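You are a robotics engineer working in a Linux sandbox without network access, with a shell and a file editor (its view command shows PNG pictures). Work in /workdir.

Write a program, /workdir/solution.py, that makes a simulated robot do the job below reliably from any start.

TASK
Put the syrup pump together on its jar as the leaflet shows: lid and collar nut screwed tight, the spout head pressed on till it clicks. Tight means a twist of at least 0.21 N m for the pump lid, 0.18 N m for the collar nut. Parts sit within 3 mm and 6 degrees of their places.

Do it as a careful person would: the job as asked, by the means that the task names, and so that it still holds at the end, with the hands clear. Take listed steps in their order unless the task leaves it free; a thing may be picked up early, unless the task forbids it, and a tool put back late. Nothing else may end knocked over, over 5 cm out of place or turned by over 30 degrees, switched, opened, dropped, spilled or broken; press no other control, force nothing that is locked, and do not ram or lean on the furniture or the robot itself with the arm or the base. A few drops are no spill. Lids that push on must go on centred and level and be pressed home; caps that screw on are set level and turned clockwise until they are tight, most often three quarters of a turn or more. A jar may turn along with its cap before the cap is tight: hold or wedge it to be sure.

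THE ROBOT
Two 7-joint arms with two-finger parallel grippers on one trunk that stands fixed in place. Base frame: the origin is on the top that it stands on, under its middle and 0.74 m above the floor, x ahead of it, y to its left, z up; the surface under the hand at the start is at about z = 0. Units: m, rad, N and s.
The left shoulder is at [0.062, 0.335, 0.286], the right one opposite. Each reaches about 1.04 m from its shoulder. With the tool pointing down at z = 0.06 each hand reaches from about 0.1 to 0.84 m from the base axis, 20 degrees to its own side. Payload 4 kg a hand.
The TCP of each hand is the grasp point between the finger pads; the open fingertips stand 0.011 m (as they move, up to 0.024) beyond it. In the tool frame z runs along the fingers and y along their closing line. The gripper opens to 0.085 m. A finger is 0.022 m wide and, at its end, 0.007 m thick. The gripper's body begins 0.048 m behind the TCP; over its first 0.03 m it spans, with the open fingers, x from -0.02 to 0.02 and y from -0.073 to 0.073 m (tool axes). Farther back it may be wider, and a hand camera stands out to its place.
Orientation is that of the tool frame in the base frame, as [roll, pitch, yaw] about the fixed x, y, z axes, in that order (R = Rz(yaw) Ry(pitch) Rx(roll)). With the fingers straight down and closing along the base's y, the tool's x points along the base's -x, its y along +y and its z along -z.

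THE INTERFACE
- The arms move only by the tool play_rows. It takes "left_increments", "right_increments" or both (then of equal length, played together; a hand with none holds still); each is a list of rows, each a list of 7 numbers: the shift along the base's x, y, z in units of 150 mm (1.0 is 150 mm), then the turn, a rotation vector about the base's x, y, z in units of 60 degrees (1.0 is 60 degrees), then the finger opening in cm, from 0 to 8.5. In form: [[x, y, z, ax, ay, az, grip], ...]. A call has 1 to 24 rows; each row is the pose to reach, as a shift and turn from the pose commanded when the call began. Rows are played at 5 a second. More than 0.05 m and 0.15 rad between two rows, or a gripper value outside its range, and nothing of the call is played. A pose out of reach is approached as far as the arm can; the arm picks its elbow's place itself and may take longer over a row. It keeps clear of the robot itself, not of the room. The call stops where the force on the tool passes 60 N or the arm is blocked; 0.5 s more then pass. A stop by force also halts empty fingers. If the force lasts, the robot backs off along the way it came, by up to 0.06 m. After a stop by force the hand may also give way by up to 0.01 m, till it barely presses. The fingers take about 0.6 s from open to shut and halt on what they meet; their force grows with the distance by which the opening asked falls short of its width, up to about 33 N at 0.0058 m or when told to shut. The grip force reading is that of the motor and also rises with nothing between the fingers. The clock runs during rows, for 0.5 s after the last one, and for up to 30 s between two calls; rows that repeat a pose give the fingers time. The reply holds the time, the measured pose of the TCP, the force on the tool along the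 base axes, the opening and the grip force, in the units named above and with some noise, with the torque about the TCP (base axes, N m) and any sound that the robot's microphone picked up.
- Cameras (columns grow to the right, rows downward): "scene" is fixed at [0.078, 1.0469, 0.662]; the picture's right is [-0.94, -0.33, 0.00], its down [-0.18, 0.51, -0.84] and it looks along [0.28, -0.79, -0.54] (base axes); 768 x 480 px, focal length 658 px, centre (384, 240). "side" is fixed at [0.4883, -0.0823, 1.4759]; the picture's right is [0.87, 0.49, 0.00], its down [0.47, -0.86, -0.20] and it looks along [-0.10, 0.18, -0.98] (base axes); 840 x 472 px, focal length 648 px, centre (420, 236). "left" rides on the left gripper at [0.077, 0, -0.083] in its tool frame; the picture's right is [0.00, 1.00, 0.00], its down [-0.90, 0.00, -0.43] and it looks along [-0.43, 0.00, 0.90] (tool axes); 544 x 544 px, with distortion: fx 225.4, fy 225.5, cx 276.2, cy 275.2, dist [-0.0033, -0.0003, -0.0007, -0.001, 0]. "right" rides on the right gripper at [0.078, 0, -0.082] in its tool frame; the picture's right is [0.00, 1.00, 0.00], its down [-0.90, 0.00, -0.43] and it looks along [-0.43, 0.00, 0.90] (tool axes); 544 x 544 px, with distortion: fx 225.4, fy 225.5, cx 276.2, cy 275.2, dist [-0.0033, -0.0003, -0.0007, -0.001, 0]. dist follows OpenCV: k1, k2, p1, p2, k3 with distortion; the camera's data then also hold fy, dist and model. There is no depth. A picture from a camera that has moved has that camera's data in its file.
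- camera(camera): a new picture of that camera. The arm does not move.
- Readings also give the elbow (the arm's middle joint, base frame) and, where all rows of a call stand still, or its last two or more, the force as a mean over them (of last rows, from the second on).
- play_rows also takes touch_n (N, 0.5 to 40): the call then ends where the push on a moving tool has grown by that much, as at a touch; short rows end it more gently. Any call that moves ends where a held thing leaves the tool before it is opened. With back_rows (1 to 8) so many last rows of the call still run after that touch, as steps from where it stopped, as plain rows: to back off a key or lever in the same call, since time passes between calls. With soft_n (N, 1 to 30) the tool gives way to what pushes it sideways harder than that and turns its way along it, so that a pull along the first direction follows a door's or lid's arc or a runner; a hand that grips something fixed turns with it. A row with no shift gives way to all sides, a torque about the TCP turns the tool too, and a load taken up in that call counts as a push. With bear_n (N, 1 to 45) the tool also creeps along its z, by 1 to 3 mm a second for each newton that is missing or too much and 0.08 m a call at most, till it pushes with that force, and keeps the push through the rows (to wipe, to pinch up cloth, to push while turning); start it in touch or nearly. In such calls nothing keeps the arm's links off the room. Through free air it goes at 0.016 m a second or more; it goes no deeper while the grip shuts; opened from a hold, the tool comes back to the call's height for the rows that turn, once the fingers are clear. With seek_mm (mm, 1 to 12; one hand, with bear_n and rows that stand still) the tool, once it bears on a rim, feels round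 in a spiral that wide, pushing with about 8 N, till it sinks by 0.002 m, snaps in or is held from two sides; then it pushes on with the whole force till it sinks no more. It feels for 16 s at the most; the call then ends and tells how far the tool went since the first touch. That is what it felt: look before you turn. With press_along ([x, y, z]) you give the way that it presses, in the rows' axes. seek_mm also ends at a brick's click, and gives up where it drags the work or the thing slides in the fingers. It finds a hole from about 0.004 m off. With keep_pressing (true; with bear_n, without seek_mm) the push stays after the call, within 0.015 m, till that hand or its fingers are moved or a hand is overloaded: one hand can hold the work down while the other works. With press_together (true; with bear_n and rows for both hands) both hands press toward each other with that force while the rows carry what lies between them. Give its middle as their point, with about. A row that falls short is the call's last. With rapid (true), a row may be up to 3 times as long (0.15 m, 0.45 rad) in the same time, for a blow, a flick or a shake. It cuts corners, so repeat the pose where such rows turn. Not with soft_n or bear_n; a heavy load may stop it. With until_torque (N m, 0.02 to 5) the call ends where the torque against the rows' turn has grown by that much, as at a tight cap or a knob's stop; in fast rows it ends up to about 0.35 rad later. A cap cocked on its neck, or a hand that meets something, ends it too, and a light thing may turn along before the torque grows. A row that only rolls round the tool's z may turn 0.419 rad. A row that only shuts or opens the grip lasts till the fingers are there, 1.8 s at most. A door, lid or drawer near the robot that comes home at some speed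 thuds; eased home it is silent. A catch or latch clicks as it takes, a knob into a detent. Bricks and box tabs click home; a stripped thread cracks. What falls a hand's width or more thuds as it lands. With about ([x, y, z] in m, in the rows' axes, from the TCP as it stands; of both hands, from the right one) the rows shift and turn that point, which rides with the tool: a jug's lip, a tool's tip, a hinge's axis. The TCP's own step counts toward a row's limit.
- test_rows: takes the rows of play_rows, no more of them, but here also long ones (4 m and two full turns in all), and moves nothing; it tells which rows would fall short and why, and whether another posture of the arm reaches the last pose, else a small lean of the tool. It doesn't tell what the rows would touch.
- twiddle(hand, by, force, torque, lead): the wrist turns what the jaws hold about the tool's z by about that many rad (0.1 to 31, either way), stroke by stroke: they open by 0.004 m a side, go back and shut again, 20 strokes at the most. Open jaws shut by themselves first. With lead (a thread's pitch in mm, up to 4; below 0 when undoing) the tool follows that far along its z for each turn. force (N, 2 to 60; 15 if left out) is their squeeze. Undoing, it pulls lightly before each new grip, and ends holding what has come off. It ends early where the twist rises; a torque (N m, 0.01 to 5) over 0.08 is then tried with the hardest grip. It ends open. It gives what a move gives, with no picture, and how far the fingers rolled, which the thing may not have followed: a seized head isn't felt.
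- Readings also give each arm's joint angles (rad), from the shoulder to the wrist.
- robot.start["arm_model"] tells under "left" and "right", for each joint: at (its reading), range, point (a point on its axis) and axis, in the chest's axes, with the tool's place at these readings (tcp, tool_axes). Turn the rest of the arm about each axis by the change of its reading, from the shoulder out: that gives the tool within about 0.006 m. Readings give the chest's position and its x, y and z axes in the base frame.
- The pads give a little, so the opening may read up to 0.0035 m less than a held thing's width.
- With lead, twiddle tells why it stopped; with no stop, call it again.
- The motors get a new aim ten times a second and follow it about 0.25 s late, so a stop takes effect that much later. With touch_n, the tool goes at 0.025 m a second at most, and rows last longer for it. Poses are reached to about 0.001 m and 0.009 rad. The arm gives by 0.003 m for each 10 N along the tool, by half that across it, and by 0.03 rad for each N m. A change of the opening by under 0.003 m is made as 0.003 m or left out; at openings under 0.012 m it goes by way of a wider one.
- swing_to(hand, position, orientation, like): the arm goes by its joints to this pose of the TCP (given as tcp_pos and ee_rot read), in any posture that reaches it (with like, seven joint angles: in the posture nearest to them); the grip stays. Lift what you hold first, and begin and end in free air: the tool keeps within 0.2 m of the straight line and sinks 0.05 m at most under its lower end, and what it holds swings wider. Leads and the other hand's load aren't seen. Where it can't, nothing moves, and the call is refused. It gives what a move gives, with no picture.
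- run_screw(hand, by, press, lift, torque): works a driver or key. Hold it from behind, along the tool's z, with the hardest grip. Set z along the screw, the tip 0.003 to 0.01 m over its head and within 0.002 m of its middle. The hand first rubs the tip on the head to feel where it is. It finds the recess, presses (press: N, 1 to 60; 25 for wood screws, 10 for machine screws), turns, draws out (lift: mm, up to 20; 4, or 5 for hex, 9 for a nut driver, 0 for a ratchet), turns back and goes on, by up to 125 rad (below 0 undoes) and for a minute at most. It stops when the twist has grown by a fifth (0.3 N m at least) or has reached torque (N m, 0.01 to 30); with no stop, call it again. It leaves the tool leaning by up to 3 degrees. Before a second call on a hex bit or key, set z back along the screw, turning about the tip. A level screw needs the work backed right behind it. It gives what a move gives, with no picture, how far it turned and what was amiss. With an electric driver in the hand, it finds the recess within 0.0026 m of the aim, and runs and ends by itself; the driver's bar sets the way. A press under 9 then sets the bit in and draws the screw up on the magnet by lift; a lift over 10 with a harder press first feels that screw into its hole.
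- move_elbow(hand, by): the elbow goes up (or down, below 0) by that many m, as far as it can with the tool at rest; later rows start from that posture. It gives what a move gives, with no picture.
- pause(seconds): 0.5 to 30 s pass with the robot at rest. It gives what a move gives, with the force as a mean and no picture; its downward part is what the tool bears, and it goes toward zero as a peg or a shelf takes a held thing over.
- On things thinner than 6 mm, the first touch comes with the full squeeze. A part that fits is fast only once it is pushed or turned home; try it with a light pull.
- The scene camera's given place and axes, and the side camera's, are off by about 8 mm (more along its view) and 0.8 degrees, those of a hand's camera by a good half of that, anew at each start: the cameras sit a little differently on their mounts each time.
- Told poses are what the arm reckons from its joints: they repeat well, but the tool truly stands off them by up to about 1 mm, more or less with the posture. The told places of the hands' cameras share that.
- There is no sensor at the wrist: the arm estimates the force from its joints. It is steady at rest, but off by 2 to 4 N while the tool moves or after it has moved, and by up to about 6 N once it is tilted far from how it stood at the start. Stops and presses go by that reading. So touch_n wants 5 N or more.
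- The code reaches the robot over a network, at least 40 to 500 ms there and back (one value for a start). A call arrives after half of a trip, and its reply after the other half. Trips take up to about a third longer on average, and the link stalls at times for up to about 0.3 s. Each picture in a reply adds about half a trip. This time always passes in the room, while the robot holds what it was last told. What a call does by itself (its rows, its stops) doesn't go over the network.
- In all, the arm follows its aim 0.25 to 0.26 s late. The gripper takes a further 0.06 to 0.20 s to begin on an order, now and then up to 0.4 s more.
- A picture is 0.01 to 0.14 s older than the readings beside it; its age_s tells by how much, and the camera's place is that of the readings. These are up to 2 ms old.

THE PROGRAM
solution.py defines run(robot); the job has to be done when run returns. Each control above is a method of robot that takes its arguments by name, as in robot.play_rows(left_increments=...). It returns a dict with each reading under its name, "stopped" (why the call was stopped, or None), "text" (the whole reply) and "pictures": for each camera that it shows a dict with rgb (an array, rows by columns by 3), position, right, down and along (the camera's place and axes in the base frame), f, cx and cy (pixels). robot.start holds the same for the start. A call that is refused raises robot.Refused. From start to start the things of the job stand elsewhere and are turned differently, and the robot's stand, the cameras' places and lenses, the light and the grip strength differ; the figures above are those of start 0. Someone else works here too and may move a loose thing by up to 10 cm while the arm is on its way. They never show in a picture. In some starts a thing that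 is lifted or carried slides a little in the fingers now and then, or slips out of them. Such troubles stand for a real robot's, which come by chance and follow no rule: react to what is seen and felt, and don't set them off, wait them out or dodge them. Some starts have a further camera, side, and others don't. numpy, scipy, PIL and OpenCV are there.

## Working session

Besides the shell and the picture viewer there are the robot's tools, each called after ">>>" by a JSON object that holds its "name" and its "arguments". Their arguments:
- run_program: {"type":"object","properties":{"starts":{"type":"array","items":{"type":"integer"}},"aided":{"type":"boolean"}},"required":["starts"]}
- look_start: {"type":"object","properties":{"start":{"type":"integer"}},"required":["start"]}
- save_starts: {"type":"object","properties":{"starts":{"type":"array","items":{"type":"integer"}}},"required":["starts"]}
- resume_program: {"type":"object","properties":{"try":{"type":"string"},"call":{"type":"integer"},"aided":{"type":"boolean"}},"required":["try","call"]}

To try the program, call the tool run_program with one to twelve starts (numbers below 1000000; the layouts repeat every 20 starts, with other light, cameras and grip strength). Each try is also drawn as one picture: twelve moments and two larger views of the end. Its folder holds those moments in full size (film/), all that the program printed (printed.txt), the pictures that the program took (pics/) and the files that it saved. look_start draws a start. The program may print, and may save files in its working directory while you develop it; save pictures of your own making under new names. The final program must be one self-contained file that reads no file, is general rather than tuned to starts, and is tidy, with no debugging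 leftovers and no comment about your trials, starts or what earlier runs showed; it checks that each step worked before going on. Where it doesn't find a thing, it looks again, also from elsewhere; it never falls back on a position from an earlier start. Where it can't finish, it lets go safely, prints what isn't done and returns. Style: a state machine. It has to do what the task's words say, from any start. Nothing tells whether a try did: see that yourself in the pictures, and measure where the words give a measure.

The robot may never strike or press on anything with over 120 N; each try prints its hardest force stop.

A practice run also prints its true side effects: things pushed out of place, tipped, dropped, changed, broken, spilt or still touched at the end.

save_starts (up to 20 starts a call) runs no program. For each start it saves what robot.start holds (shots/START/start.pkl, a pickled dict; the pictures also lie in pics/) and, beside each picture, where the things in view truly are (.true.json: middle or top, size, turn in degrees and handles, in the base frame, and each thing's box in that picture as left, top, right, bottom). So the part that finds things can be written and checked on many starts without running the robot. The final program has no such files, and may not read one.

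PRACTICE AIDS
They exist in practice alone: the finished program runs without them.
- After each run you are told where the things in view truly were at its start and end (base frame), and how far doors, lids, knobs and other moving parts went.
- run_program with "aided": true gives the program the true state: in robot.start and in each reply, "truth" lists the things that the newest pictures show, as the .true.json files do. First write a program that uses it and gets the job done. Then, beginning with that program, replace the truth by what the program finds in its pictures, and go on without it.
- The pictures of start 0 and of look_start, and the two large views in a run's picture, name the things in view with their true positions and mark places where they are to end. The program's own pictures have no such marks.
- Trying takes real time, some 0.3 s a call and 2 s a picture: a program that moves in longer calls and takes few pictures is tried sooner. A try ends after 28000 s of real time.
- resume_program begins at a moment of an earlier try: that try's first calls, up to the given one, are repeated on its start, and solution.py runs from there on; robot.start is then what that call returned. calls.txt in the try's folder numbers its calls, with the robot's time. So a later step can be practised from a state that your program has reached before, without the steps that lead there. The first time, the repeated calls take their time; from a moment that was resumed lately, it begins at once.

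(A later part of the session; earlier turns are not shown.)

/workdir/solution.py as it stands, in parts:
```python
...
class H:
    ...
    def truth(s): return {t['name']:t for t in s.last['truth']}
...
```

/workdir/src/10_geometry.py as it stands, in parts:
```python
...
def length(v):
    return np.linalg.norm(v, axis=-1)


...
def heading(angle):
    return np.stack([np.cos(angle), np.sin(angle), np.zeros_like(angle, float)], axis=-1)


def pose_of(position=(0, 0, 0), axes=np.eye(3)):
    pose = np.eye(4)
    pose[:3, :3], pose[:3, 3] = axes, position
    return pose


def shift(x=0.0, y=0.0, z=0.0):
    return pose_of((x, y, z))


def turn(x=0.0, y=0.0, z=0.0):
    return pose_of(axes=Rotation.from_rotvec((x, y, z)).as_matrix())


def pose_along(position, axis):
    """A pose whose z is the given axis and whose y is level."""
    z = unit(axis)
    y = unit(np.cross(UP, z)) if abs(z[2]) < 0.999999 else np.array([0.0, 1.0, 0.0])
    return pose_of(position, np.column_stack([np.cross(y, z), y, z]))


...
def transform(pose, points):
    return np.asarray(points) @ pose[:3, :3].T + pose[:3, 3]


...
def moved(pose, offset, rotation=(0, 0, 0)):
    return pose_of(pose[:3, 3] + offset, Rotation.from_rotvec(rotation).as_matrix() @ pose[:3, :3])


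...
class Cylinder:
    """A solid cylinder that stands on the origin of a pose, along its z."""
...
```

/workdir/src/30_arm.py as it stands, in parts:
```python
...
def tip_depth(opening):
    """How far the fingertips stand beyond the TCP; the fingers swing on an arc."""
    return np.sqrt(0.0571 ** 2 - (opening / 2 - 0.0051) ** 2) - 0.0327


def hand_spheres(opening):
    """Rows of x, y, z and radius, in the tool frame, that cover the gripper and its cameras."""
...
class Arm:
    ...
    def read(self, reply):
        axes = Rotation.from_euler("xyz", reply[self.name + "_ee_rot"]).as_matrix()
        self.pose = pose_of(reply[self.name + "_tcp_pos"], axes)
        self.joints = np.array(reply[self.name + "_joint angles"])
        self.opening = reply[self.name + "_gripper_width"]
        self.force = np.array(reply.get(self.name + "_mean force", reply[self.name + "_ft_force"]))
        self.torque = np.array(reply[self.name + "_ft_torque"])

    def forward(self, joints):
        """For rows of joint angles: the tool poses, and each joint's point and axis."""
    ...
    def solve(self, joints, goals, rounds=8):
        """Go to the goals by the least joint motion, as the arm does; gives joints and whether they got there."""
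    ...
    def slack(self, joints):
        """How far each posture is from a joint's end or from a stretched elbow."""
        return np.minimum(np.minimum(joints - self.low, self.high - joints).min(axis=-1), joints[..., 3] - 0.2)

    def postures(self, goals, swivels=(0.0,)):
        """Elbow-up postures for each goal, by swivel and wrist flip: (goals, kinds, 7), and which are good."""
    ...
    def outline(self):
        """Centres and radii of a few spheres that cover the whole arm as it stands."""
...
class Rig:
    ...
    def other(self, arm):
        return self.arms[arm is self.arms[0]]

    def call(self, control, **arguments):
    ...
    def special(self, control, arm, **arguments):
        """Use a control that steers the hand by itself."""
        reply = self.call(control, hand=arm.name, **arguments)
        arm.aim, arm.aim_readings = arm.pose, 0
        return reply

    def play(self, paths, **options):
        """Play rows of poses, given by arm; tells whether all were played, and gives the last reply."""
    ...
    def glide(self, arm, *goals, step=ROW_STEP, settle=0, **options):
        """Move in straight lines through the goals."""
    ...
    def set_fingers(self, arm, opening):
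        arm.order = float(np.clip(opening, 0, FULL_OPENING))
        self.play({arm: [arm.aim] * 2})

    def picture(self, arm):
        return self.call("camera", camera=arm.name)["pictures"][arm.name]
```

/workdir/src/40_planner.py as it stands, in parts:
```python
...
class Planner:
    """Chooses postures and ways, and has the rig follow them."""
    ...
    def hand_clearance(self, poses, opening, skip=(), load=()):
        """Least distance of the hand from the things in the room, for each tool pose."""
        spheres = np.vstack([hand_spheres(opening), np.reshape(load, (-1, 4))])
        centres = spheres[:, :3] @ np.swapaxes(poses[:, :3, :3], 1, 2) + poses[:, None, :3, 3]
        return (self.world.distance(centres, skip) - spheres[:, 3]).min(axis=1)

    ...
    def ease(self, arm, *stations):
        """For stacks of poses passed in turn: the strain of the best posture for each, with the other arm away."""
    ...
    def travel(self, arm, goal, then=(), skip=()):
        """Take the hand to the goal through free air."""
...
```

View /workdir/view/a.png

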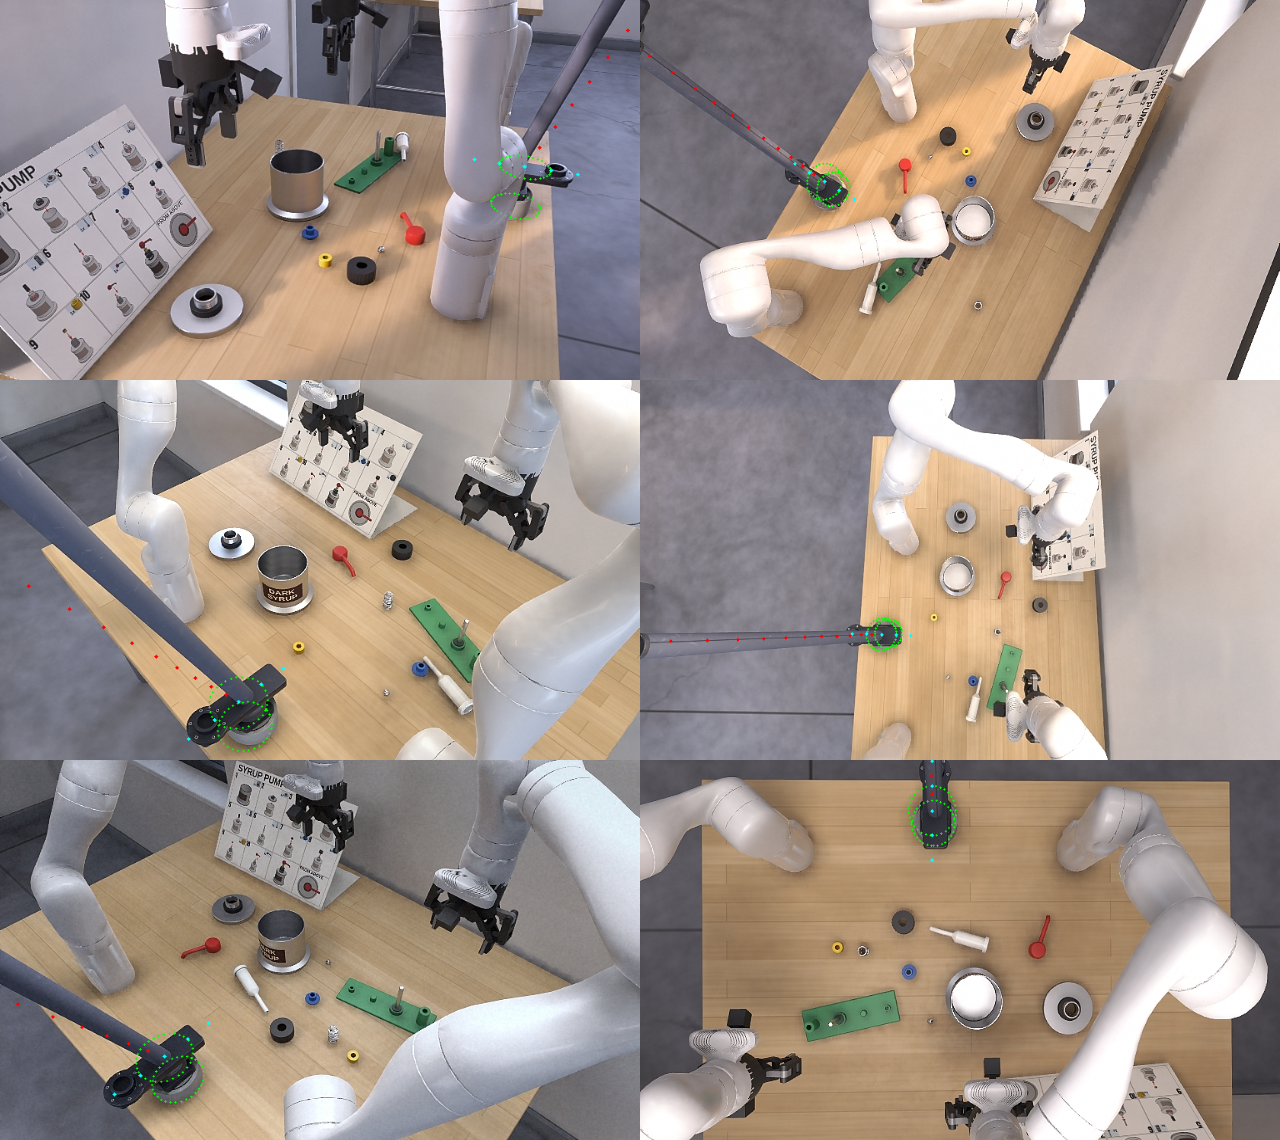

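```bash
cd /workdir; cat > src/20_parts.py <<'EOF'


# ----------------------------------------------------------------------------
# The things of the job. A part's frame has its origin in the middle of its foot, z up as it is built in.
# ----------------------------------------------------------------------------

class Part:
    """A turned part: its outline as (radius, height) corners, and where the fingers take it."""

    def __init__(self, name, outline, grip=(0, 0, 0), seat=0.0):
        self.name = name
        self.outline = np.array(outline) / 1000
        self.width, self.grip_height, self.bite = np.array(grip) / 1000
        self.seat = seat / 1000
        self.radius, self.height = self.outline.max(axis=0)
        self.drums = [(max(r0, r1), z0, z1) for (r0, z0), (r1, z1) in zip(self.outline, self.outline[1:]) if z1 > z0]

    def solids(self, pose):
        return [Cylinder(pose, *drum) for drum in self.drums]

    def spheres(self):
        """Rows of x, y, z and radius that roughly cover the part."""
        rows = []
        for radius, low, high in self.drums:
            size = min(radius, max((high - low) / 2, 0.005))
            count = int(np.ceil((high - low) / (2 * size)))
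            for z in np.linspace(low + size, high - size, count) if count > 1 else [(low + high) / 2]:
                around = heading(np.arange(8) * np.pi / 4) * (radius - size) if radius > size else np.zeros((1, 3))
                rows.extend((x, y, z, size) for x, y, _ in around)
        return np.array(rows)


JAR = Part("syrup jar", [(0, 0), (66, 0), (66, 5), (55, 12), (55, 115), (53, 115), (53, 8), (0, 8)])
LID = Part("pump lid", [(59, 0), (59, 14), (25, 14), (25, 28), (20, 28), (20, 43), (16, 43), (16, 0)], (50, 23, 6), 105)
BARREL = Part("pump barrel", [(0, 0), (5, 0), (5, 48), (15, 58), (15, 131), (18, 131), (18, 139), (11, 139), (11, 60)], (30, 105, 9), 17)
BALL = Part("valve ball", [(0, 0), (7, 0), (7, 14), (0, 14)], (14, 7, 5), 75)
SPRING = Part("pump spring", [(8.5, 0), (10.5, 0), (10.5, 45), (8.5, 45)], (21, 38, 7), 88)
PLUNGER = Part("pump plunger", [(0, 0), (10.5, 0), (10.5, 16), (5, 16), (5, 92), (0, 92)], (10, 82, 10), 133)
BUSH = Part("guide bush", [(5.5, 0), (10.5, 0), (10.5, 8), (17, 8), (17, 11), (8.75, 11), (8.75, 25), (5.5, 25)], (17.5, 19, 6), 148)
NUT = Part("collar nut", [(20.5, 0), (26, 0), (26, 27), (9.5, 27), (9.5, 23), (20.5, 23)], (52, 17, 8), 136)
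RING = Part("portion ring", [(5.5, 0), (12, 0), (12, 16), (5.5, 16)], (24, 9, 6), 173)
SPOUT = Part("spout head", [(5, 0), (19, 0), (19, 26), (0, 26)], (38, 15, 8), 210)
STEPS = [LID, BARREL, BALL, SPRING, PLUNGER, BUSH, NUT, RING, SPOUT]


def rack_solids(pose):
    """The drain rack's plate and pegs; its x points to the tall socket."""
    pegs = [(0.085, 0.014, 0.054), (0.025, 0.016, 0.018), (-0.030, 0.009, 0.022), (-0.085, 0.010, 0.024)]
    return [Box(pose, (-0.11, -0.035, 0), (0.11, 0.035, 0.008)),
            *[Cylinder(pose @ shift(x), radius, 0, top) for x, radius, top in pegs]]


def leaflet_solids(pose):
    """The leaflet's sloping sheet, which faces -y, and its prop."""
    sheet = pose @ shift(y=-0.096) @ turn(x=55 * DEGREE)
    return [Box(sheet, (-0.21, 0, -0.01), (0.21, 0.325, 0.002)), Box(pose, (-0.21, 0, 0), (0.21, 0.097, 0.13))]


class World:
    """Where the things are thought to be, as solids to keep clear of."""

    def __init__(self, arms):
        self.poses = {}
        self.solids = {arm.name: [Cylinder(pose_of(arm.base), 0.05, 0, 0.30)] for arm in arms}
        self.solids["mast"] = [Cylinder(np.eye(4), 0.055, 0, 0.1), Box(np.eye(4), (-0.1, -0.04, 0.07), (0.085, 0.04, 0.115)),
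                               Cylinder(shift(z=0.1) @ turn(y=-15 * DEGREE), 0.03, 0, 1.0)]
        self.solids["table"] = [Box(np.eye(4), (-2, -2, -1), (2, 2, 0))]

    def put(self, part, pose):
        self.poses[part] = pose
        self.solids[part] = part.solids(pose)
        if part is SPOUT:
            self.solids[part].append(Box(pose, (0, -0.006, 0.004), (0.083, 0.006, 0.024)))

    def take(self, part):
        self.poses.pop(part, None)
        self.solids.pop(part, None)

    def distance(self, points, skip=()):
        return np.min([solid.distance(points) for key, solids in self.solids.items() if key not in skip
                       for solid in solids], axis=0)
EOF
cat > dev/common.py <<'EOF'


import pickle, time
PARTS = {p.name: p for p in [JAR] + STEPS}
def truth_pose(t):
    part = PARTS.get(t['name']); yaw = t['yaw'] * DEGREE; tilt = t['tilt'] * DEGREE
    R = turn(z=yaw) @ turn(x=tilt) if t['name'] != 'valve ball' else np.eye(4)
    off = shift(z=-(part.height if part else t['size'][2]) / 2)
    if part is SPOUT: off = off @ shift(x=-0.032)
    return shift(*t['centre']) @ R @ off
def truth_world(world, truth):
    for t in truth:
        T = truth_pose(t)
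        if t['name'] in PARTS: world.put(PARTS[t['name']], T)
        elif t['name'] == 'drain rack': world.solids['rack'] = rack_solids(T)
        elif t['name'] == 'leaflet': world.solids['leaflet'] = leaflet_solids(T)
STD = ('clock','_tcp_pos','_ee_rot','_ft_force','_ft_torque','_gripper_width','_grip_force','_joint angles','_elbow','chest','joints allow','mean force','stops so far','taken')
class Spy:
    """Wraps the robot: logs every call."""
    def __init__(s, robot, strip=False):
        s.robot = robot; s.Refused = robot.Refused; s.start = robot.start; s.log = []; s.n = 0; s.tag = ''; s.last = robot.start
        s.truth = {t['name']: t for t in robot.start.get('truth', [])}
        s.log.append(dict(n=0, call='start', tag='', args={}, reply=robot.start))
    def __getattr__(s, name):
        f = getattr(s.robot, name)
        def g(**kw):
            s.n += 1
            try: r = f(**kw)
            except s.Refused as e:
                print('   #%d refused %s %s' % (s.n, name, e)); raise
            if 'clock' in r: s.last = r
            if name == 'camera': s.truth.update({t['name']: t for t in r.get('truth', [])})
            s.log.append(dict(n=s.n, call=name, tag=s.tag, args=kw, reply=r))
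            ex = [l for l in r['text'].split('\n') if not any(k in l.split(':')[0] for k in STD)]
            if ex: print('   #%d %s: %s' % (s.n, name, ' | '.join(ex)))
            return r
        return g
    def st(s, arm):
        l = s.last; h = arm.name
        return f"#{s.n} t={l['clock']} p={l[h+'_tcp_pos']} yaw={l[h+'_ee_rot'][2]} q7={l[h+'_joint angles'][6]} F={l[h+'_ft_force']} T={l[h+'_ft_torque']} w={l[h+'_gripper_width']} g={l[h+'_grip_force']}"
    def save(s): pickle.dump(s.log, open('log.pkl', 'wb'))
EOF
cat > build.py <<'EOF'
import sys,glob
fs=sorted(glob.glob('/workdir/src/*.py'))+sys.argv[1:]
open('/workdir/solution.py','w').write(''.join(open(f).read() for f in fs))
EOF
cat > dev/mock.py <<'EOF'
"""Kinematic stand-in for the robot (no physics) to test planning offline."""
import pickle, json, glob
class Mock:
    class Refused(Exception): pass
    def __init__(s, i):
        s.start = pickle.load(open(f'/workdir/shots/{i}/start.pkl', 'rb')); th = {}
        for f in glob.glob(f'/workdir/shots/{i}/pics/*.true.json'):
            for t in json.load(open(f))['things']: th[t['name']] = t
        if 'leaflet' not in th: th['leaflet'] = dict(name='leaflet', centre=[0.76, -0.335, 0.133], size=[0.42, 0.193, 0.265], yaw=180, tilt=0)
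        s.start['truth'] = list(th.values()); s.arms = {n: Arm(n, s.start) for n in ('left', 'right')}
        s.q = {n: a.joints for n, a in s.arms.items()}; s.T = {n: a.pose for n, a in s.arms.items()}; s.w = {n: 0.085 for n in s.arms}; s.clock = 0; s.swings = 0; s.elbows = 0
    def reply(s, text=''):
        r = dict(stopped=None, text=text or 'clock: 0', clock=round(s.clock, 1), pictures={}, truth=s.start['truth'])
        for n in s.arms:
            r.update({n + '_tcp_pos': s.T[n][:3, 3].round(4).tolist(), n + '_ee_rot': Rotation.from_matrix(s.T[n][:3, :3]).as_euler('xyz').round(4).tolist(), n + '_joint angles': s.q[n].round(3).tolist(),
                      n + '_gripper_width': s.w[n], n + '_ft_force': [0, 0, 0], n + '_ft_torque': [0, 0, 0], n + '_grip_force': 0})
        return r
    def play_rows(s, **kw):
        text = ''
        for n, a in s.arms.items():
            rows = kw.get(n + '_increments')
            if rows is None: continue
            T0 = s.T[n]; m = len(rows)
            for r in np.array(rows):
                T = moved(T0, r[:3] * 0.15, r[3:6] * np.pi / 3); d, w = gap(s.T[n], T)
                if length(d) > 0.05 or length(w) > 0.15: raise s.Refused(f'row too long {length(d)} {length(w)}')
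                q, ok = a.solve(s.q[n][None], T[None], 6)
                if a.slack(q)[0] < 0 or length(gap(a.forward(q)[0][0], T)[0]) > 0.002: text = 'out of reach'; break
                s.q[n], s.T[n], s.w[n] = q[0], T, r[6] / 100
        s.clock += 0.2 * m + 0.8
        return s.reply(text)
    def swing_to(s, hand, position, orientation, like):
        s.clock += 3 + 3 * np.abs(s.q[hand] - like).max(); s.q[hand] = np.array(like); s.swings += 1
        s.T[hand] = pose_of(position, Rotation.from_euler('xyz', orientation).as_matrix()); return s.reply()
    def move_elbow(s, hand, by):
        q, g = s.arms[hand].postures(s.T[hand][None]); s.q[hand] = min(q[g], key=lambda v: np.abs(v - s.q[hand])[4:].max()); s.clock += 3; s.elbows += 1; return s.reply()
    def camera(s, camera): r = s.reply(); r['pictures'] = {camera: s.start['pictures'][camera]}; return r
    def twiddle(s, **kw): return s.reply()
    def pause(s, **kw): return s.reply()
EOF
cat > dev/exp1.py <<'EOF'
def upright_grasp(part, yaw, tilt=0.0):
    return shift(z=part.grip_height) @ turn(z=yaw) @ POINT_DOWN @ turn(y=tilt) @ shift(z=part.bite - tip_depth(part.width))
def home(arm):
    return pose_of(arm.base * (1, 0.95, 1) + (0.24, 0, 0.42)) @ turn(z=np.pi) @ POINT_DOWN
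def both(pl, goals):
    rows = {a: pl.way(a, g) for a, g in goals.items()}
    if any(r is None for r in rows.values()):
        for a, g in goals.items(): pl.travel(a, g)
    else: pl.rig.play(rows)
def best(pl, part, target, tilts=(0,), yaws=np.arange(24) * np.pi / 12):
    pose = pl.world.poses[part]; out = []
    local = np.array([upright_grasp(part, y, t) for t in tilts for y in yaws]); G = pose @ local
    op = min(0.085, part.width + 0.02)
    room = np.min([pl.hand_clearance(G @ shift(z=-d), op, skip=[part, 'table']) for d in (0, 0.02, 0.05)], axis=0)
    low = pl.hand_clearance(G, part.width, skip=[k for k in pl.world.solids if k != 'table'])
    ok = (room > 0.003) & (low > 0.0005)
    if abs(pose[2, 2]) < 0.5: ok &= np.abs(G[:, 2, 1]) < 0.1
    for arm in pl.rig.arms:
        c = np.full(len(G), np.inf); c[ok] = pl.ease(arm, G[ok] @ shift(z=-0.05), G[ok]) + 30 * np.maximum(0, 0.02 - room[ok])
        for i in np.argsort(c)[:6]:
            if not np.isfinite(c[i]): break
            P = np.array([target @ turn(z=y) @ local[i] for y in np.arange(24) * np.pi / 12])
            d = pl.ease(arm, shift(z=0.12) @ P, P) + np.where(pl.hand_clearance(shift(z=0.1) @ P, op) > 0.02, 0, np.inf)
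            d += 0.1 * length(gap(np.tile(G[i], (24, 1, 1)), P)[1])
            j = np.argmin(d); out.append((c[i] + d[j], arm.name, i, arm, local[i], P[j]))
    return min(out, key=lambda o: o[:3])[3:]
def side_look(pl, spy, arm, point, dist=0.10, elev=0.0):
    cam = pose_of((0.078, 0, -0.082), np.array([[0, 1, 0], [-0.9026, 0, -0.4305], [-0.4305, 0, 0.9026]]).T)
    C = []
    for az in np.arange(24) * np.pi / 12:
        d = -heading(az) * np.cos(elev) - UP * np.sin(elev)
        for roll in (60, 90, 120, 240, 270, 300):
            T = pose_along(point - d * dist, d) @ turn(z=np.pi / 2 * 3 + roll * DEGREE) @ turn(x=-0.5)
            C.append(T @ inverse(cam))
    C = np.array(C); room = pl.hand_clearance(C, 0.0)
    c = pl.ease(arm, C); oc, orad = pl.rig.other(arm).outline()
    sp = hand_spheres(0.0); cen = sp[:, :3] @ np.swapaxes(C[:, :3, :3], 1, 2) + C[:, None, :3, 3]
    apart = (length(cen[:, :, None] - oc) - sp[:, 3, None] - orad).min(axis=(1, 2))
    c = np.where((room > 0.012) & (apart > 0.015), c, np.inf) + 0.2 * length(gap(np.tile(arm.aim, (len(C), 1, 1)), C)[1])
    arm.order = 0.0
    for i in np.argsort(c)[:4]:
        try:
            if np.isfinite(c[i]): pl.travel(arm, C[i]); return pl.rig.picture(arm)
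        except Setback as e: print('side look', e)
def calib(pl, spy):
    rig = pl.rig; sg = {a: 1 if a.name == 'left' else -1 for a in rig.arms}
    un = {a: np.sign(a.joints[6]) * np.sign(a.axes[6, 2]) for a in rig.arms}
    for i, (x, y, z, yaw, tx, ty) in enumerate([(0.30, 0.2, 0.36, 0, 0, 0), (0.33, 0.2, 0.36, 1, 0, 0), (0.38, 0.24, 0.36, 2, 0, 0), (0.33, 0.18, 0.19, 2, 0, 0), (0.33, 0.18, 0.19, 2, 0.4, 0), (0.33, 0.18, 0.19, 2, 0, -0.45), (0.32, 0.16, 0.19, 1, 0, 0), (0.32, 0.16, 0.19, 1, 0, 0.35), (0.32, 0.16, 0.19, 0.3, 0, 0), (0.34, 0.2, 0.19, 3, 0, 0)]):
        spy.tag = 'survey%d' % i if i < 3 else 'cal%d' % i
        try: both(pl, {a: shift(x, sg[a] * y, z) @ turn(-sg[a] * tx, ty, 0) @ turn(z=-un[a] * yaw * np.pi / 2) @ POINT_DOWN for a in rig.arms})
        except Setback as e: print(spy.tag, e)
        for a in rig.arms: rig.picture(a)
    both(pl, {a: home(a) for a in rig.arms})
def run(robot):
    spy = Spy(robot); rig = Rig(spy); world = World(rig.arms); pl = Planner(rig, world); truth_world(world, spy.truth.values())
    k = int(abs(robot.start['left_tcp_pos'][1]) * 1e4) % 4
    try:
        calib(pl, spy); truth_world(world, spy.truth.values())
        jar = world.poses[JAR]
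        arm, local, P = best(pl, LID, jar @ shift(z=0.115)); oth = rig.other(arm)
        G = world.poses[LID] @ local; arm.order = 0.075
        pl.travel(arm, G @ shift(z=-0.05), then=[G]); spy.tag = 'lid hover'; rig.picture(arm)
        truth_world(world, spy.truth.values()); G = world.poses[LID] @ local
        rig.glide(arm, G @ shift(z=-0.05), G); rig.set_fingers(arm, 0); print('grip', spy.st(arm)); spy.tag = 'lid grip'; rig.picture(arm)
        world.take(LID); s = LID.spheres(); arm.load = np.column_stack([transform(inverse(local), s[:, :3]), s[:, 3]])
        pl.travel(arm, shift(z=0.10) @ P); spy.tag = 'lid held'; rig.picture(arm); print(spy.truth['pump lid'], spy.st(arm))
        spy.tag = 'lid side'; side_look(pl, spy, oth, jar[:3, 3] + UP * 0.235, 0.13)
        spy.tag = 'lid under'; side_look(pl, spy, oth, jar[:3, 3] + UP * 0.215, 0.13, -0.5)
        spy.tag = 'jar side'; side_look(pl, spy, oth, jar[:3, 3] + UP * 0.11, 0.14, 0.15)
        truth_world(world, [spy.truth['syrup jar']]); P = shift(*(world.poses[JAR][:3, 3] - jar[:3, 3])) @ P
        rig.glide(arm, shift(z=0.004) @ P); print('above', spy.st(arm))
        rig.glide(arm, shift(z=-0.02) @ P, step=0.002, touch_n=8); print('touch', spy.st(arm))
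        spy.tag = 'lid on'; rig.picture(arm); rig.picture(oth); print(spy.truth['pump lid'])
        print('variant', k)
        if k % 2 == 0:
            for rep in range(3):
                rig.special('twiddle', arm, by=9.0, force=30, torque=0.3, lead=3); print(spy.st(arm))
                spy.tag = 'twiddled'; rig.picture(oth); print(spy.truth['pump lid'], spy.truth['syrup jar'])
        else:
            for rep in range(5):
                if arm.low[6] < 0:
                    sgn = np.sign(arm.axes[6, 2]); back = (2.6 + sgn * arm.joints[6] * -1) if rep else 0
                if rep:
                    rig.set_fingers(arm, 0.07); rig.glide(arm, arm.aim @ turn(z=-2.4)); rig.set_fingers(arm, 0)
                for j in range(4):
                    w, r = rig.glide(arm, arm.aim @ turn(z=0.6 if rep else 0.25), bear_n=10, until_torque=0.3); print(spy.st(arm))
                spy.tag = 'turned'; rig.picture(oth); print(spy.truth['pump lid'], spy.truth['syrup jar'])
        rig.set_fingers(arm, 0.07); arm.load = np.zeros((0, 4)); rig.glide(arm, shift(z=0.06) @ arm.aim); spy.tag = 'after'; rig.picture(arm); rig.picture(oth)
    except Setback as e: print('SETBACK', e)
    finally: spy.save()
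EOF
python3 build.py dev/common.py dev/exp1.py; cat solution.py dev/mock.py > /tmp/t.py; cat >> /tmp/t.py <<'EOF'
import io,contextlib,os
os.chdir('/tmp')
for i in (9,16,7,12,8,13):
    m=Mock(i); t=time.time(); b=io.StringIO()
    with contextlib.redirect_stdout(b): run(m)
    print(i,'clock',round(m.clock),'swings',m.swings,m.elbows,'cpu',round(time.time()-t,1),[l[:90] for l in b.getvalue().split('\n') if l and not l.startswith(('#','{'))])
EOF
python3 /tmp/t.py
```

```text
9 clock 54 swings 0 0 cpu 2.7 ['grip #36 t=38.6 p=[0.411, 0.307, 0.0383] yaw=-1.693 q7=1.368 F=[0, 0, 0] T=[0, 0, 0] w=0.0', 'above #44 t=48.4 p=[0.384, 0.086, 0.1573] yaw=-1.5708 q7=0.839 F=[0, 0, 0] T=[0, 0, 0] w=0', 'touch #45 t=51.6 p=[0.384, 0.086, 0.1333] yaw=-1.5708 q7=0.829 F=[0, 0, 0] T=[0, 0, 0] w=0', 'variant 2']
16 clock 32 swings 0 0 cpu 3.8 ['SETBACK no clear way for the right hand']Traceback (most recent call last):
  File "/tmp/t.py", line 735, in <module>
    with contextlib.redirect_stdout(b): run(m)
                                        ~~~^^^
  File "/tmp/t.py", line 661, in run
    arm, local, P = best(pl, LID, jar @ shift(z=0.115)); oth = rig.other(arm)
                    ~~~~^^^^^^^^^^^^^^^^^^^^^^^^^^^^^^^
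  File "/tmp/t.py", line 627, in best
    return min(out, key=lambda o: o[:3])[3:]
           ~~~^^^^^^^^^^^^^^^^^^^^^^^^^^
ValueError: min() iterable argument is empty
```

```bash
cd /workdir; sed -i 's/d += 0.1 \* length(gap(np.tile(G\[i\], (24, 1, 1)), P)\[1\])/d += 0.1 * length(gap(np.tile(G[i], (24, 1, 1)), P)[1]) + 3 * length(G[i, :3, 3] - arm.base)/' dev/exp1.py; python3 build.py dev/common.py dev/exp1.py; cat solution.py dev/mock.py > /tmp/t.py; cat >> /tmp/t.py <<'EOF'
import io,contextlib,os
os.chdir('/tmp')
for i in (9,16,12,8,13,2,11,17):
    m=Mock(i); t=time.time(); b=io.StringIO()
    with contextlib.redirect_stdout(b): run(m)
    print(i,'clock',round(m.clock),'swings',m.swings,m.elbows,'cpu',round(time.time()-t,1),[l[:60] for l in b.getvalue().split('\n') if l and not l.startswith(('#','{','ab','to'))])
EOF
python3 /tmp/t.py
```

```text
9 clock 54 swings 0 0 cpu 2.8 ['grip #36 t=38.6 p=[0.411, 0.307, 0.0383] yaw=-1.693 q7=1.368', 'variant 2']
16 clock 118 swings 0 0 cpu 3.2 ['grip #37 t=42.2 p=[0.335, 0.231, 0.0383] yaw=3.002 q7=2.032 ', 'variant 3']
12 clock 54 swings 0 0 cpu 2.5 ['grip #36 t=39.6 p=[0.736, -0.102, 0.0383] yaw=2.7751 q7=2.43', 'variant 0']
8 clock 118 swings 0 0 cpu 2.8 ['grip #37 t=41.8 p=[0.332, 0.223, 0.0383] yaw=-3.0369 q7=1.76', 'variant 1']Traceback (most recent call last):
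  File "/tmp/t.py", line 735, in <module>
    with contextlib.redirect_stdout(b): run(m)
                                        ~~~^^^
  File "/tmp/t.py", line 661, in run
    arm, local, P = best(pl, LID, jar @ shift(z=0.115)); oth = rig.other(arm)
                    ~~~~^^^^^^^^^^^^^^^^^^^^^^^^^^^^^^^
  File "/tmp/t.py", line 627, in best
    return min(out, key=lambda o: o[:3])[3:]
           ~~~^^^^^^^^^^^^^^^^^^^^^^^^^^
ValueError: min() iterable argument is empty
```

```bash
cd /workdir && ls -la . src dev runs && wc -l src/*.py dev/*.py
```

```text
.:
total 80
drwxr-xr-x  9 agent agent  4096 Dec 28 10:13 .
drwxr-xr-x 22 root  root   4096 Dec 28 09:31 ..
-rw-r--r--  1 agent agent   147 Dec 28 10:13 build.py
drwxr-xr-x  2 agent agent  4096 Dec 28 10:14 dev
drwxr-xr-x  2 agent agent  4096 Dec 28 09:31 pics
drwxr-xr-x 10 agent agent  4096 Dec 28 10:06 runs
drwxr-xr-x 22 agent agent  4096 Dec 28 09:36 shots
-rw-r--r--  1 agent agent 36444 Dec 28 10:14 solution.py
drwxr-xr-x  2 agent agent  4096 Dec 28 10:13 src
drwxr-xr-x  3 agent agent  4096 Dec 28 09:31 start0
drwxr-xr-x  2 agent agent  4096 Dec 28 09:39 view

dev:
total 32
drwxr-xr-x 2 agent agent 4096 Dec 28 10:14 .
drwxr-xr-x 9 agent agent 4096 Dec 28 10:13 ..
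-rw-r--r-- 1 agent agent 2231 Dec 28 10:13 common.py
-rw-r--r-- 1 agent agent 6426 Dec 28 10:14 exp1.py
-rw-r--r-- 1 agent agent 1364 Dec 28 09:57 kin0.py
-rw-r--r-- 1 agent agent 3633 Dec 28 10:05 lib0.py
-rw-r--r-- 1 agent agent 2741 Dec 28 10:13 mock.py

runs:
total 40
drwxr-xr-x 10 agent agent 4096 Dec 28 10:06 .
drwxr-xr-x  9 agent agent 4096 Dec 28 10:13 ..
drwxr-xr-x  4 agent agent 4096 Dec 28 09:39 002_start0
drwxr-xr-x  4 agent agent 4096 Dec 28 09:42 003_start9
drwxr-xr-x  4 agent agent 4096 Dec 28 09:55 004_start9
drwxr-xr-x  4 agent agent 4096 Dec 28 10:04 005_start9
drwxr-xr-x  4 agent agent 4096 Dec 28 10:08 006_start1
drwxr-xr-x  4 agent agent 4096 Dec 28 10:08 006_start12
drwxr-xr-x  4 agent agent 4096 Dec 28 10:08 006_start16
drwxr-xr-x  4 agent agent 4096 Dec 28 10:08 006_start5

src:
total 44
drwxr-xr-x 2 agent agent  4096 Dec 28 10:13 .
drwxr-xr-x 9 agent agent  4096 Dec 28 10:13 ..
-rw-r--r-- 1 agent agent  3557 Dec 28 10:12 10_geometry.py
-rw-r--r-- 1 agent agent  4283 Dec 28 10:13 20_parts.py
-rw-r--r-- 1 agent agent 10964 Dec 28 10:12 30_arm.py
-rw-r--r-- 1 agent agent  8983 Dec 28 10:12 40_planner.py
  115 src/10_geometry.py
   81 src/20_parts.py
  205 src/30_arm.py
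  159 src/40_planner.py
   41 dev/common.py
   90 dev/exp1.py
   24 dev/kin0.py
   63 dev/lib0.py
   39 dev/mock.py
  817 total
```

```bash
cd /workdir && cat src/10_geometry.py src/20_parts.py
```

```text
import cv2
import numpy as np
from scipy import ndimage
from scipy.spatial.transform import Rotation

# ----------------------------------------------------------------------------
# Geometry: a pose is a 4 x 4 matrix; lengths are in metres, angles in radians
# ----------------------------------------------------------------------------

UP = np.array([0.0, 0.0, 1.0])
DEGREE = np.pi / 180
inverse = np.linalg.inv


class Setback(Exception):
    """A step did not work out; the state machine takes a fresh look and tries again."""


def length(v):
    return np.linalg.norm(v, axis=-1)


def unit(v):
    v = np.asarray(v, float)
    return v / np.maximum(length(v), 1e-12)[..., None]


def wrap(angle):
    return (angle + np.pi) % (2 * np.pi) - np.pi


def heading(angle):
    return np.stack([np.cos(angle), np.sin(angle), np.zeros_like(angle, float)], axis=-1)


def pose_of(position=(0, 0, 0), axes=np.eye(3)):
    pose = np.eye(4)
    pose[:3, :3], pose[:3, 3] = axes, position
    return pose


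def shift(x=0.0, y=0.0, z=0.0):
    return pose_of((x, y, z))


def turn(x=0.0, y=0.0, z=0.0):
    return pose_of(axes=Rotation.from_rotvec((x, y, z)).as_matrix())


def pose_along(position, axis):
    """A pose whose z is the given axis and whose y is level."""
    z = unit(axis)
    y = unit(np.cross(UP, z)) if abs(z[2]) < 0.999999 else np.array([0.0, 1.0, 0.0])
    return pose_of(position, np.column_stack([np.cross(y, z), y, z]))


def yaw_of(pose):
    return np.arctan2(pose[1, 0], pose[0, 0])


def lean_of(pose):
    return np.arccos(np.clip(pose[2, 2], -1, 1))


def transform(pose, points):
    return np.asarray(points) @ pose[:3, :3].T + pose[:3, 3]


def gap(start, end):
    """The shift and the rotation vector that lead from one pose (or stack of poses) to another."""
    rotation = end[..., :3, :3] @ np.swapaxes(start[..., :3, :3], -1, -2)
    return end[..., :3, 3] - start[..., :3, 3], Rotation.from_matrix(rotation).as_rotvec()


def moved(pose, offset, rotation=(0, 0, 0)):
    return pose_of(pose[:3, 3] + offset, Rotation.from_rotvec(rotation).as_matrix() @ pose[:3, :3])


def between(start, end, count):
    """Evenly spaced poses after start, up to and with end."""
    offset, rotation = gap(start, end)
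    share = np.arange(1, count + 1)[:, None] / count
    poses = np.tile(np.eye(4), (count, 1, 1))
    poses[:, :3, 3] = start[:3, 3] + share * offset
    poses[:, :3, :3] = Rotation.from_rotvec(share * rotation).as_matrix() @ start[:3, :3]
    return poses


POINT_DOWN = turn(y=np.pi)


class Cylinder:
    """A solid cylinder that stands on the origin of a pose, along its z."""

    def __init__(self, pose, radius, low, high):
        self.into, self.radius, self.low, self.high = inverse(pose), radius, low, high

    def distance(self, points):
        local = transform(self.into, points)
        radial = np.hypot(local[..., 0], local[..., 1]) - self.radius
        axial = np.maximum(self.low - local[..., 2], local[..., 2] - self.high)
        outside = np.hypot(np.maximum(radial, 0), np.maximum(axial, 0))
        return outside + np.minimum(np.maximum(radial, axial), 0)


class Box:
    """A solid box between two corners, in the axes of a pose."""

    def __init__(self, pose, low, high):
        self.into, self.low, self.high = inverse(pose), np.array(low), np.array(high)

    def distance(self, points):
        local = transform(self.into, points)
        beyond = np.maximum(self.low - local, local - self.high)
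        return length(np.maximum(beyond, 0)) + np.minimum(beyond.max(axis=-1), 0)


# ----------------------------------------------------------------------------
# The things of the job. A part's frame has its origin in the middle of its foot, z up as it is built in.
# ----------------------------------------------------------------------------

class Part:
    """A turned part: its outline as (radius, height) corners, and where the fingers take it."""

    def __init__(self, name, outline, grip=(0, 0, 0), seat=0.0):
        self.name = name
        self.outline = np.array(outline) / 1000
        self.width, self.grip_height, self.bite = np.array(grip) / 1000
        self.seat = seat / 1000
        self.radius, self.height = self.outline.max(axis=0)
        self.drums = [(max(r0, r1), z0, z1) for (r0, z0), (r1, z1) in zip(self.outline, self.outline[1:]) if z1 > z0]

    def solids(self, pose):
        return [Cylinder(pose, *drum) for drum in self.drums]

    def spheres(self):
        """Rows of x, y, z and radius that roughly cover the part."""
        rows = []
        for radius, low, high in self.drums:
            size = min(radius, max((high - low) / 2, 0.005))
            count = int(np.ceil((high - low) / (2 * size)))
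            for z in np.linspace(low + size, high - size, count) if count > 1 else [(low + high) / 2]:
                around = heading(np.arange(8) * np.pi / 4) * (radius - size) if radius > size else np.zeros((1, 3))
                rows.extend((x, y, z, size) for x, y, _ in around)
        return np.array(rows)


JAR = Part("syrup jar", [(0, 0), (66, 0), (66, 5), (55, 12), (55, 115), (53, 115), (53, 8), (0, 8)])
LID = Part("pump lid", [(59, 0), (59, 14), (25, 14), (25, 28), (20, 28), (20, 43), (16, 43), (16, 0)], (50, 23, 6), 105)
BARREL = Part("pump barrel", [(0, 0), (5, 0), (5, 48), (15, 58), (15, 131), (18, 131), (18, 139), (11, 139), (11, 60)], (30, 105, 9), 17)
BALL = Part("valve ball", [(0, 0), (7, 0), (7, 14), (0, 14)], (14, 7, 5), 75)
SPRING = Part("pump spring", [(8.5, 0), (10.5, 0), (10.5, 45), (8.5, 45)], (21, 38, 7), 88)
PLUNGER = Part("pump plunger", [(0, 0), (10.5, 0), (10.5, 16), (5, 16), (5, 92), (0, 92)], (10, 82, 10), 133)
BUSH = Part("guide bush", [(5.5, 0), (10.5, 0), (10.5, 8), (17, 8), (17, 11), (8.75, 11), (8.75, 25), (5.5, 25)], (17.5, 19, 6), 148)
NUT = Part("collar nut", [(20.5, 0), (26, 0), (26, 27), (9.5, 27), (9.5, 23), (20.5, 23)], (52, 17, 8), 136)
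RING = Part("portion ring", [(5.5, 0), (12, 0), (12, 16), (5.5, 16)], (24, 9, 6), 173)
SPOUT = Part("spout head", [(5, 0), (19, 0), (19, 26), (0, 26)], (38, 15, 8), 210)
STEPS = [LID, BARREL, BALL, SPRING, PLUNGER, BUSH, NUT, RING, SPOUT]


def rack_solids(pose):
    """The drain rack's plate and pegs; its x points to the tall socket."""
    pegs = [(0.085, 0.014, 0.054), (0.025, 0.016, 0.018), (-0.030, 0.009, 0.022), (-0.085, 0.010, 0.024)]
    return [Box(pose, (-0.11, -0.035, 0), (0.11, 0.035, 0.008)),
            *[Cylinder(pose @ shift(x), radius, 0, top) for x, radius, top in pegs]]


def leaflet_solids(pose):
    """The leaflet's sloping sheet, which faces -y, and its prop."""
    sheet = pose @ shift(y=-0.096) @ turn(x=55 * DEGREE)
    return [Box(sheet, (-0.21, 0, -0.01), (0.21, 0.325, 0.002)), Box(pose, (-0.21, 0, 0), (0.21, 0.097, 0.13))]


class World:
    """Where the things are thought to be, as solids to keep clear of."""

    def __init__(self, arms):
        self.poses = {}
        self.solids = {arm.name: [Cylinder(pose_of(arm.base), 0.05, 0, 0.30)] for arm in arms}
        self.solids["mast"] = [Cylinder(np.eye(4), 0.055, 0, 0.1), Box(np.eye(4), (-0.1, -0.04, 0.07), (0.085, 0.04, 0.115)),
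                               Cylinder(shift(z=0.1) @ turn(y=-15 * DEGREE), 0.03, 0, 1.0)]
        self.solids["table"] = [Box(np.eye(4), (-2, -2, -1), (2, 2, 0))]

    def put(self, part, pose):
        self.poses[part] = pose
        self.solids[part] = part.solids(pose)
        if part is SPOUT:
            self.solids[part].append(Box(pose, (0, -0.006, 0.004), (0.083, 0.006, 0.024)))

    def take(self, part):
        self.poses.pop(part, None)
        self.solids.pop(part, None)

    def distance(self, points, skip=()):
        return np.min([solid.distance(points) for key, solids in self.solids.items() if key not in skip
                       for solid in solids], axis=0)
```

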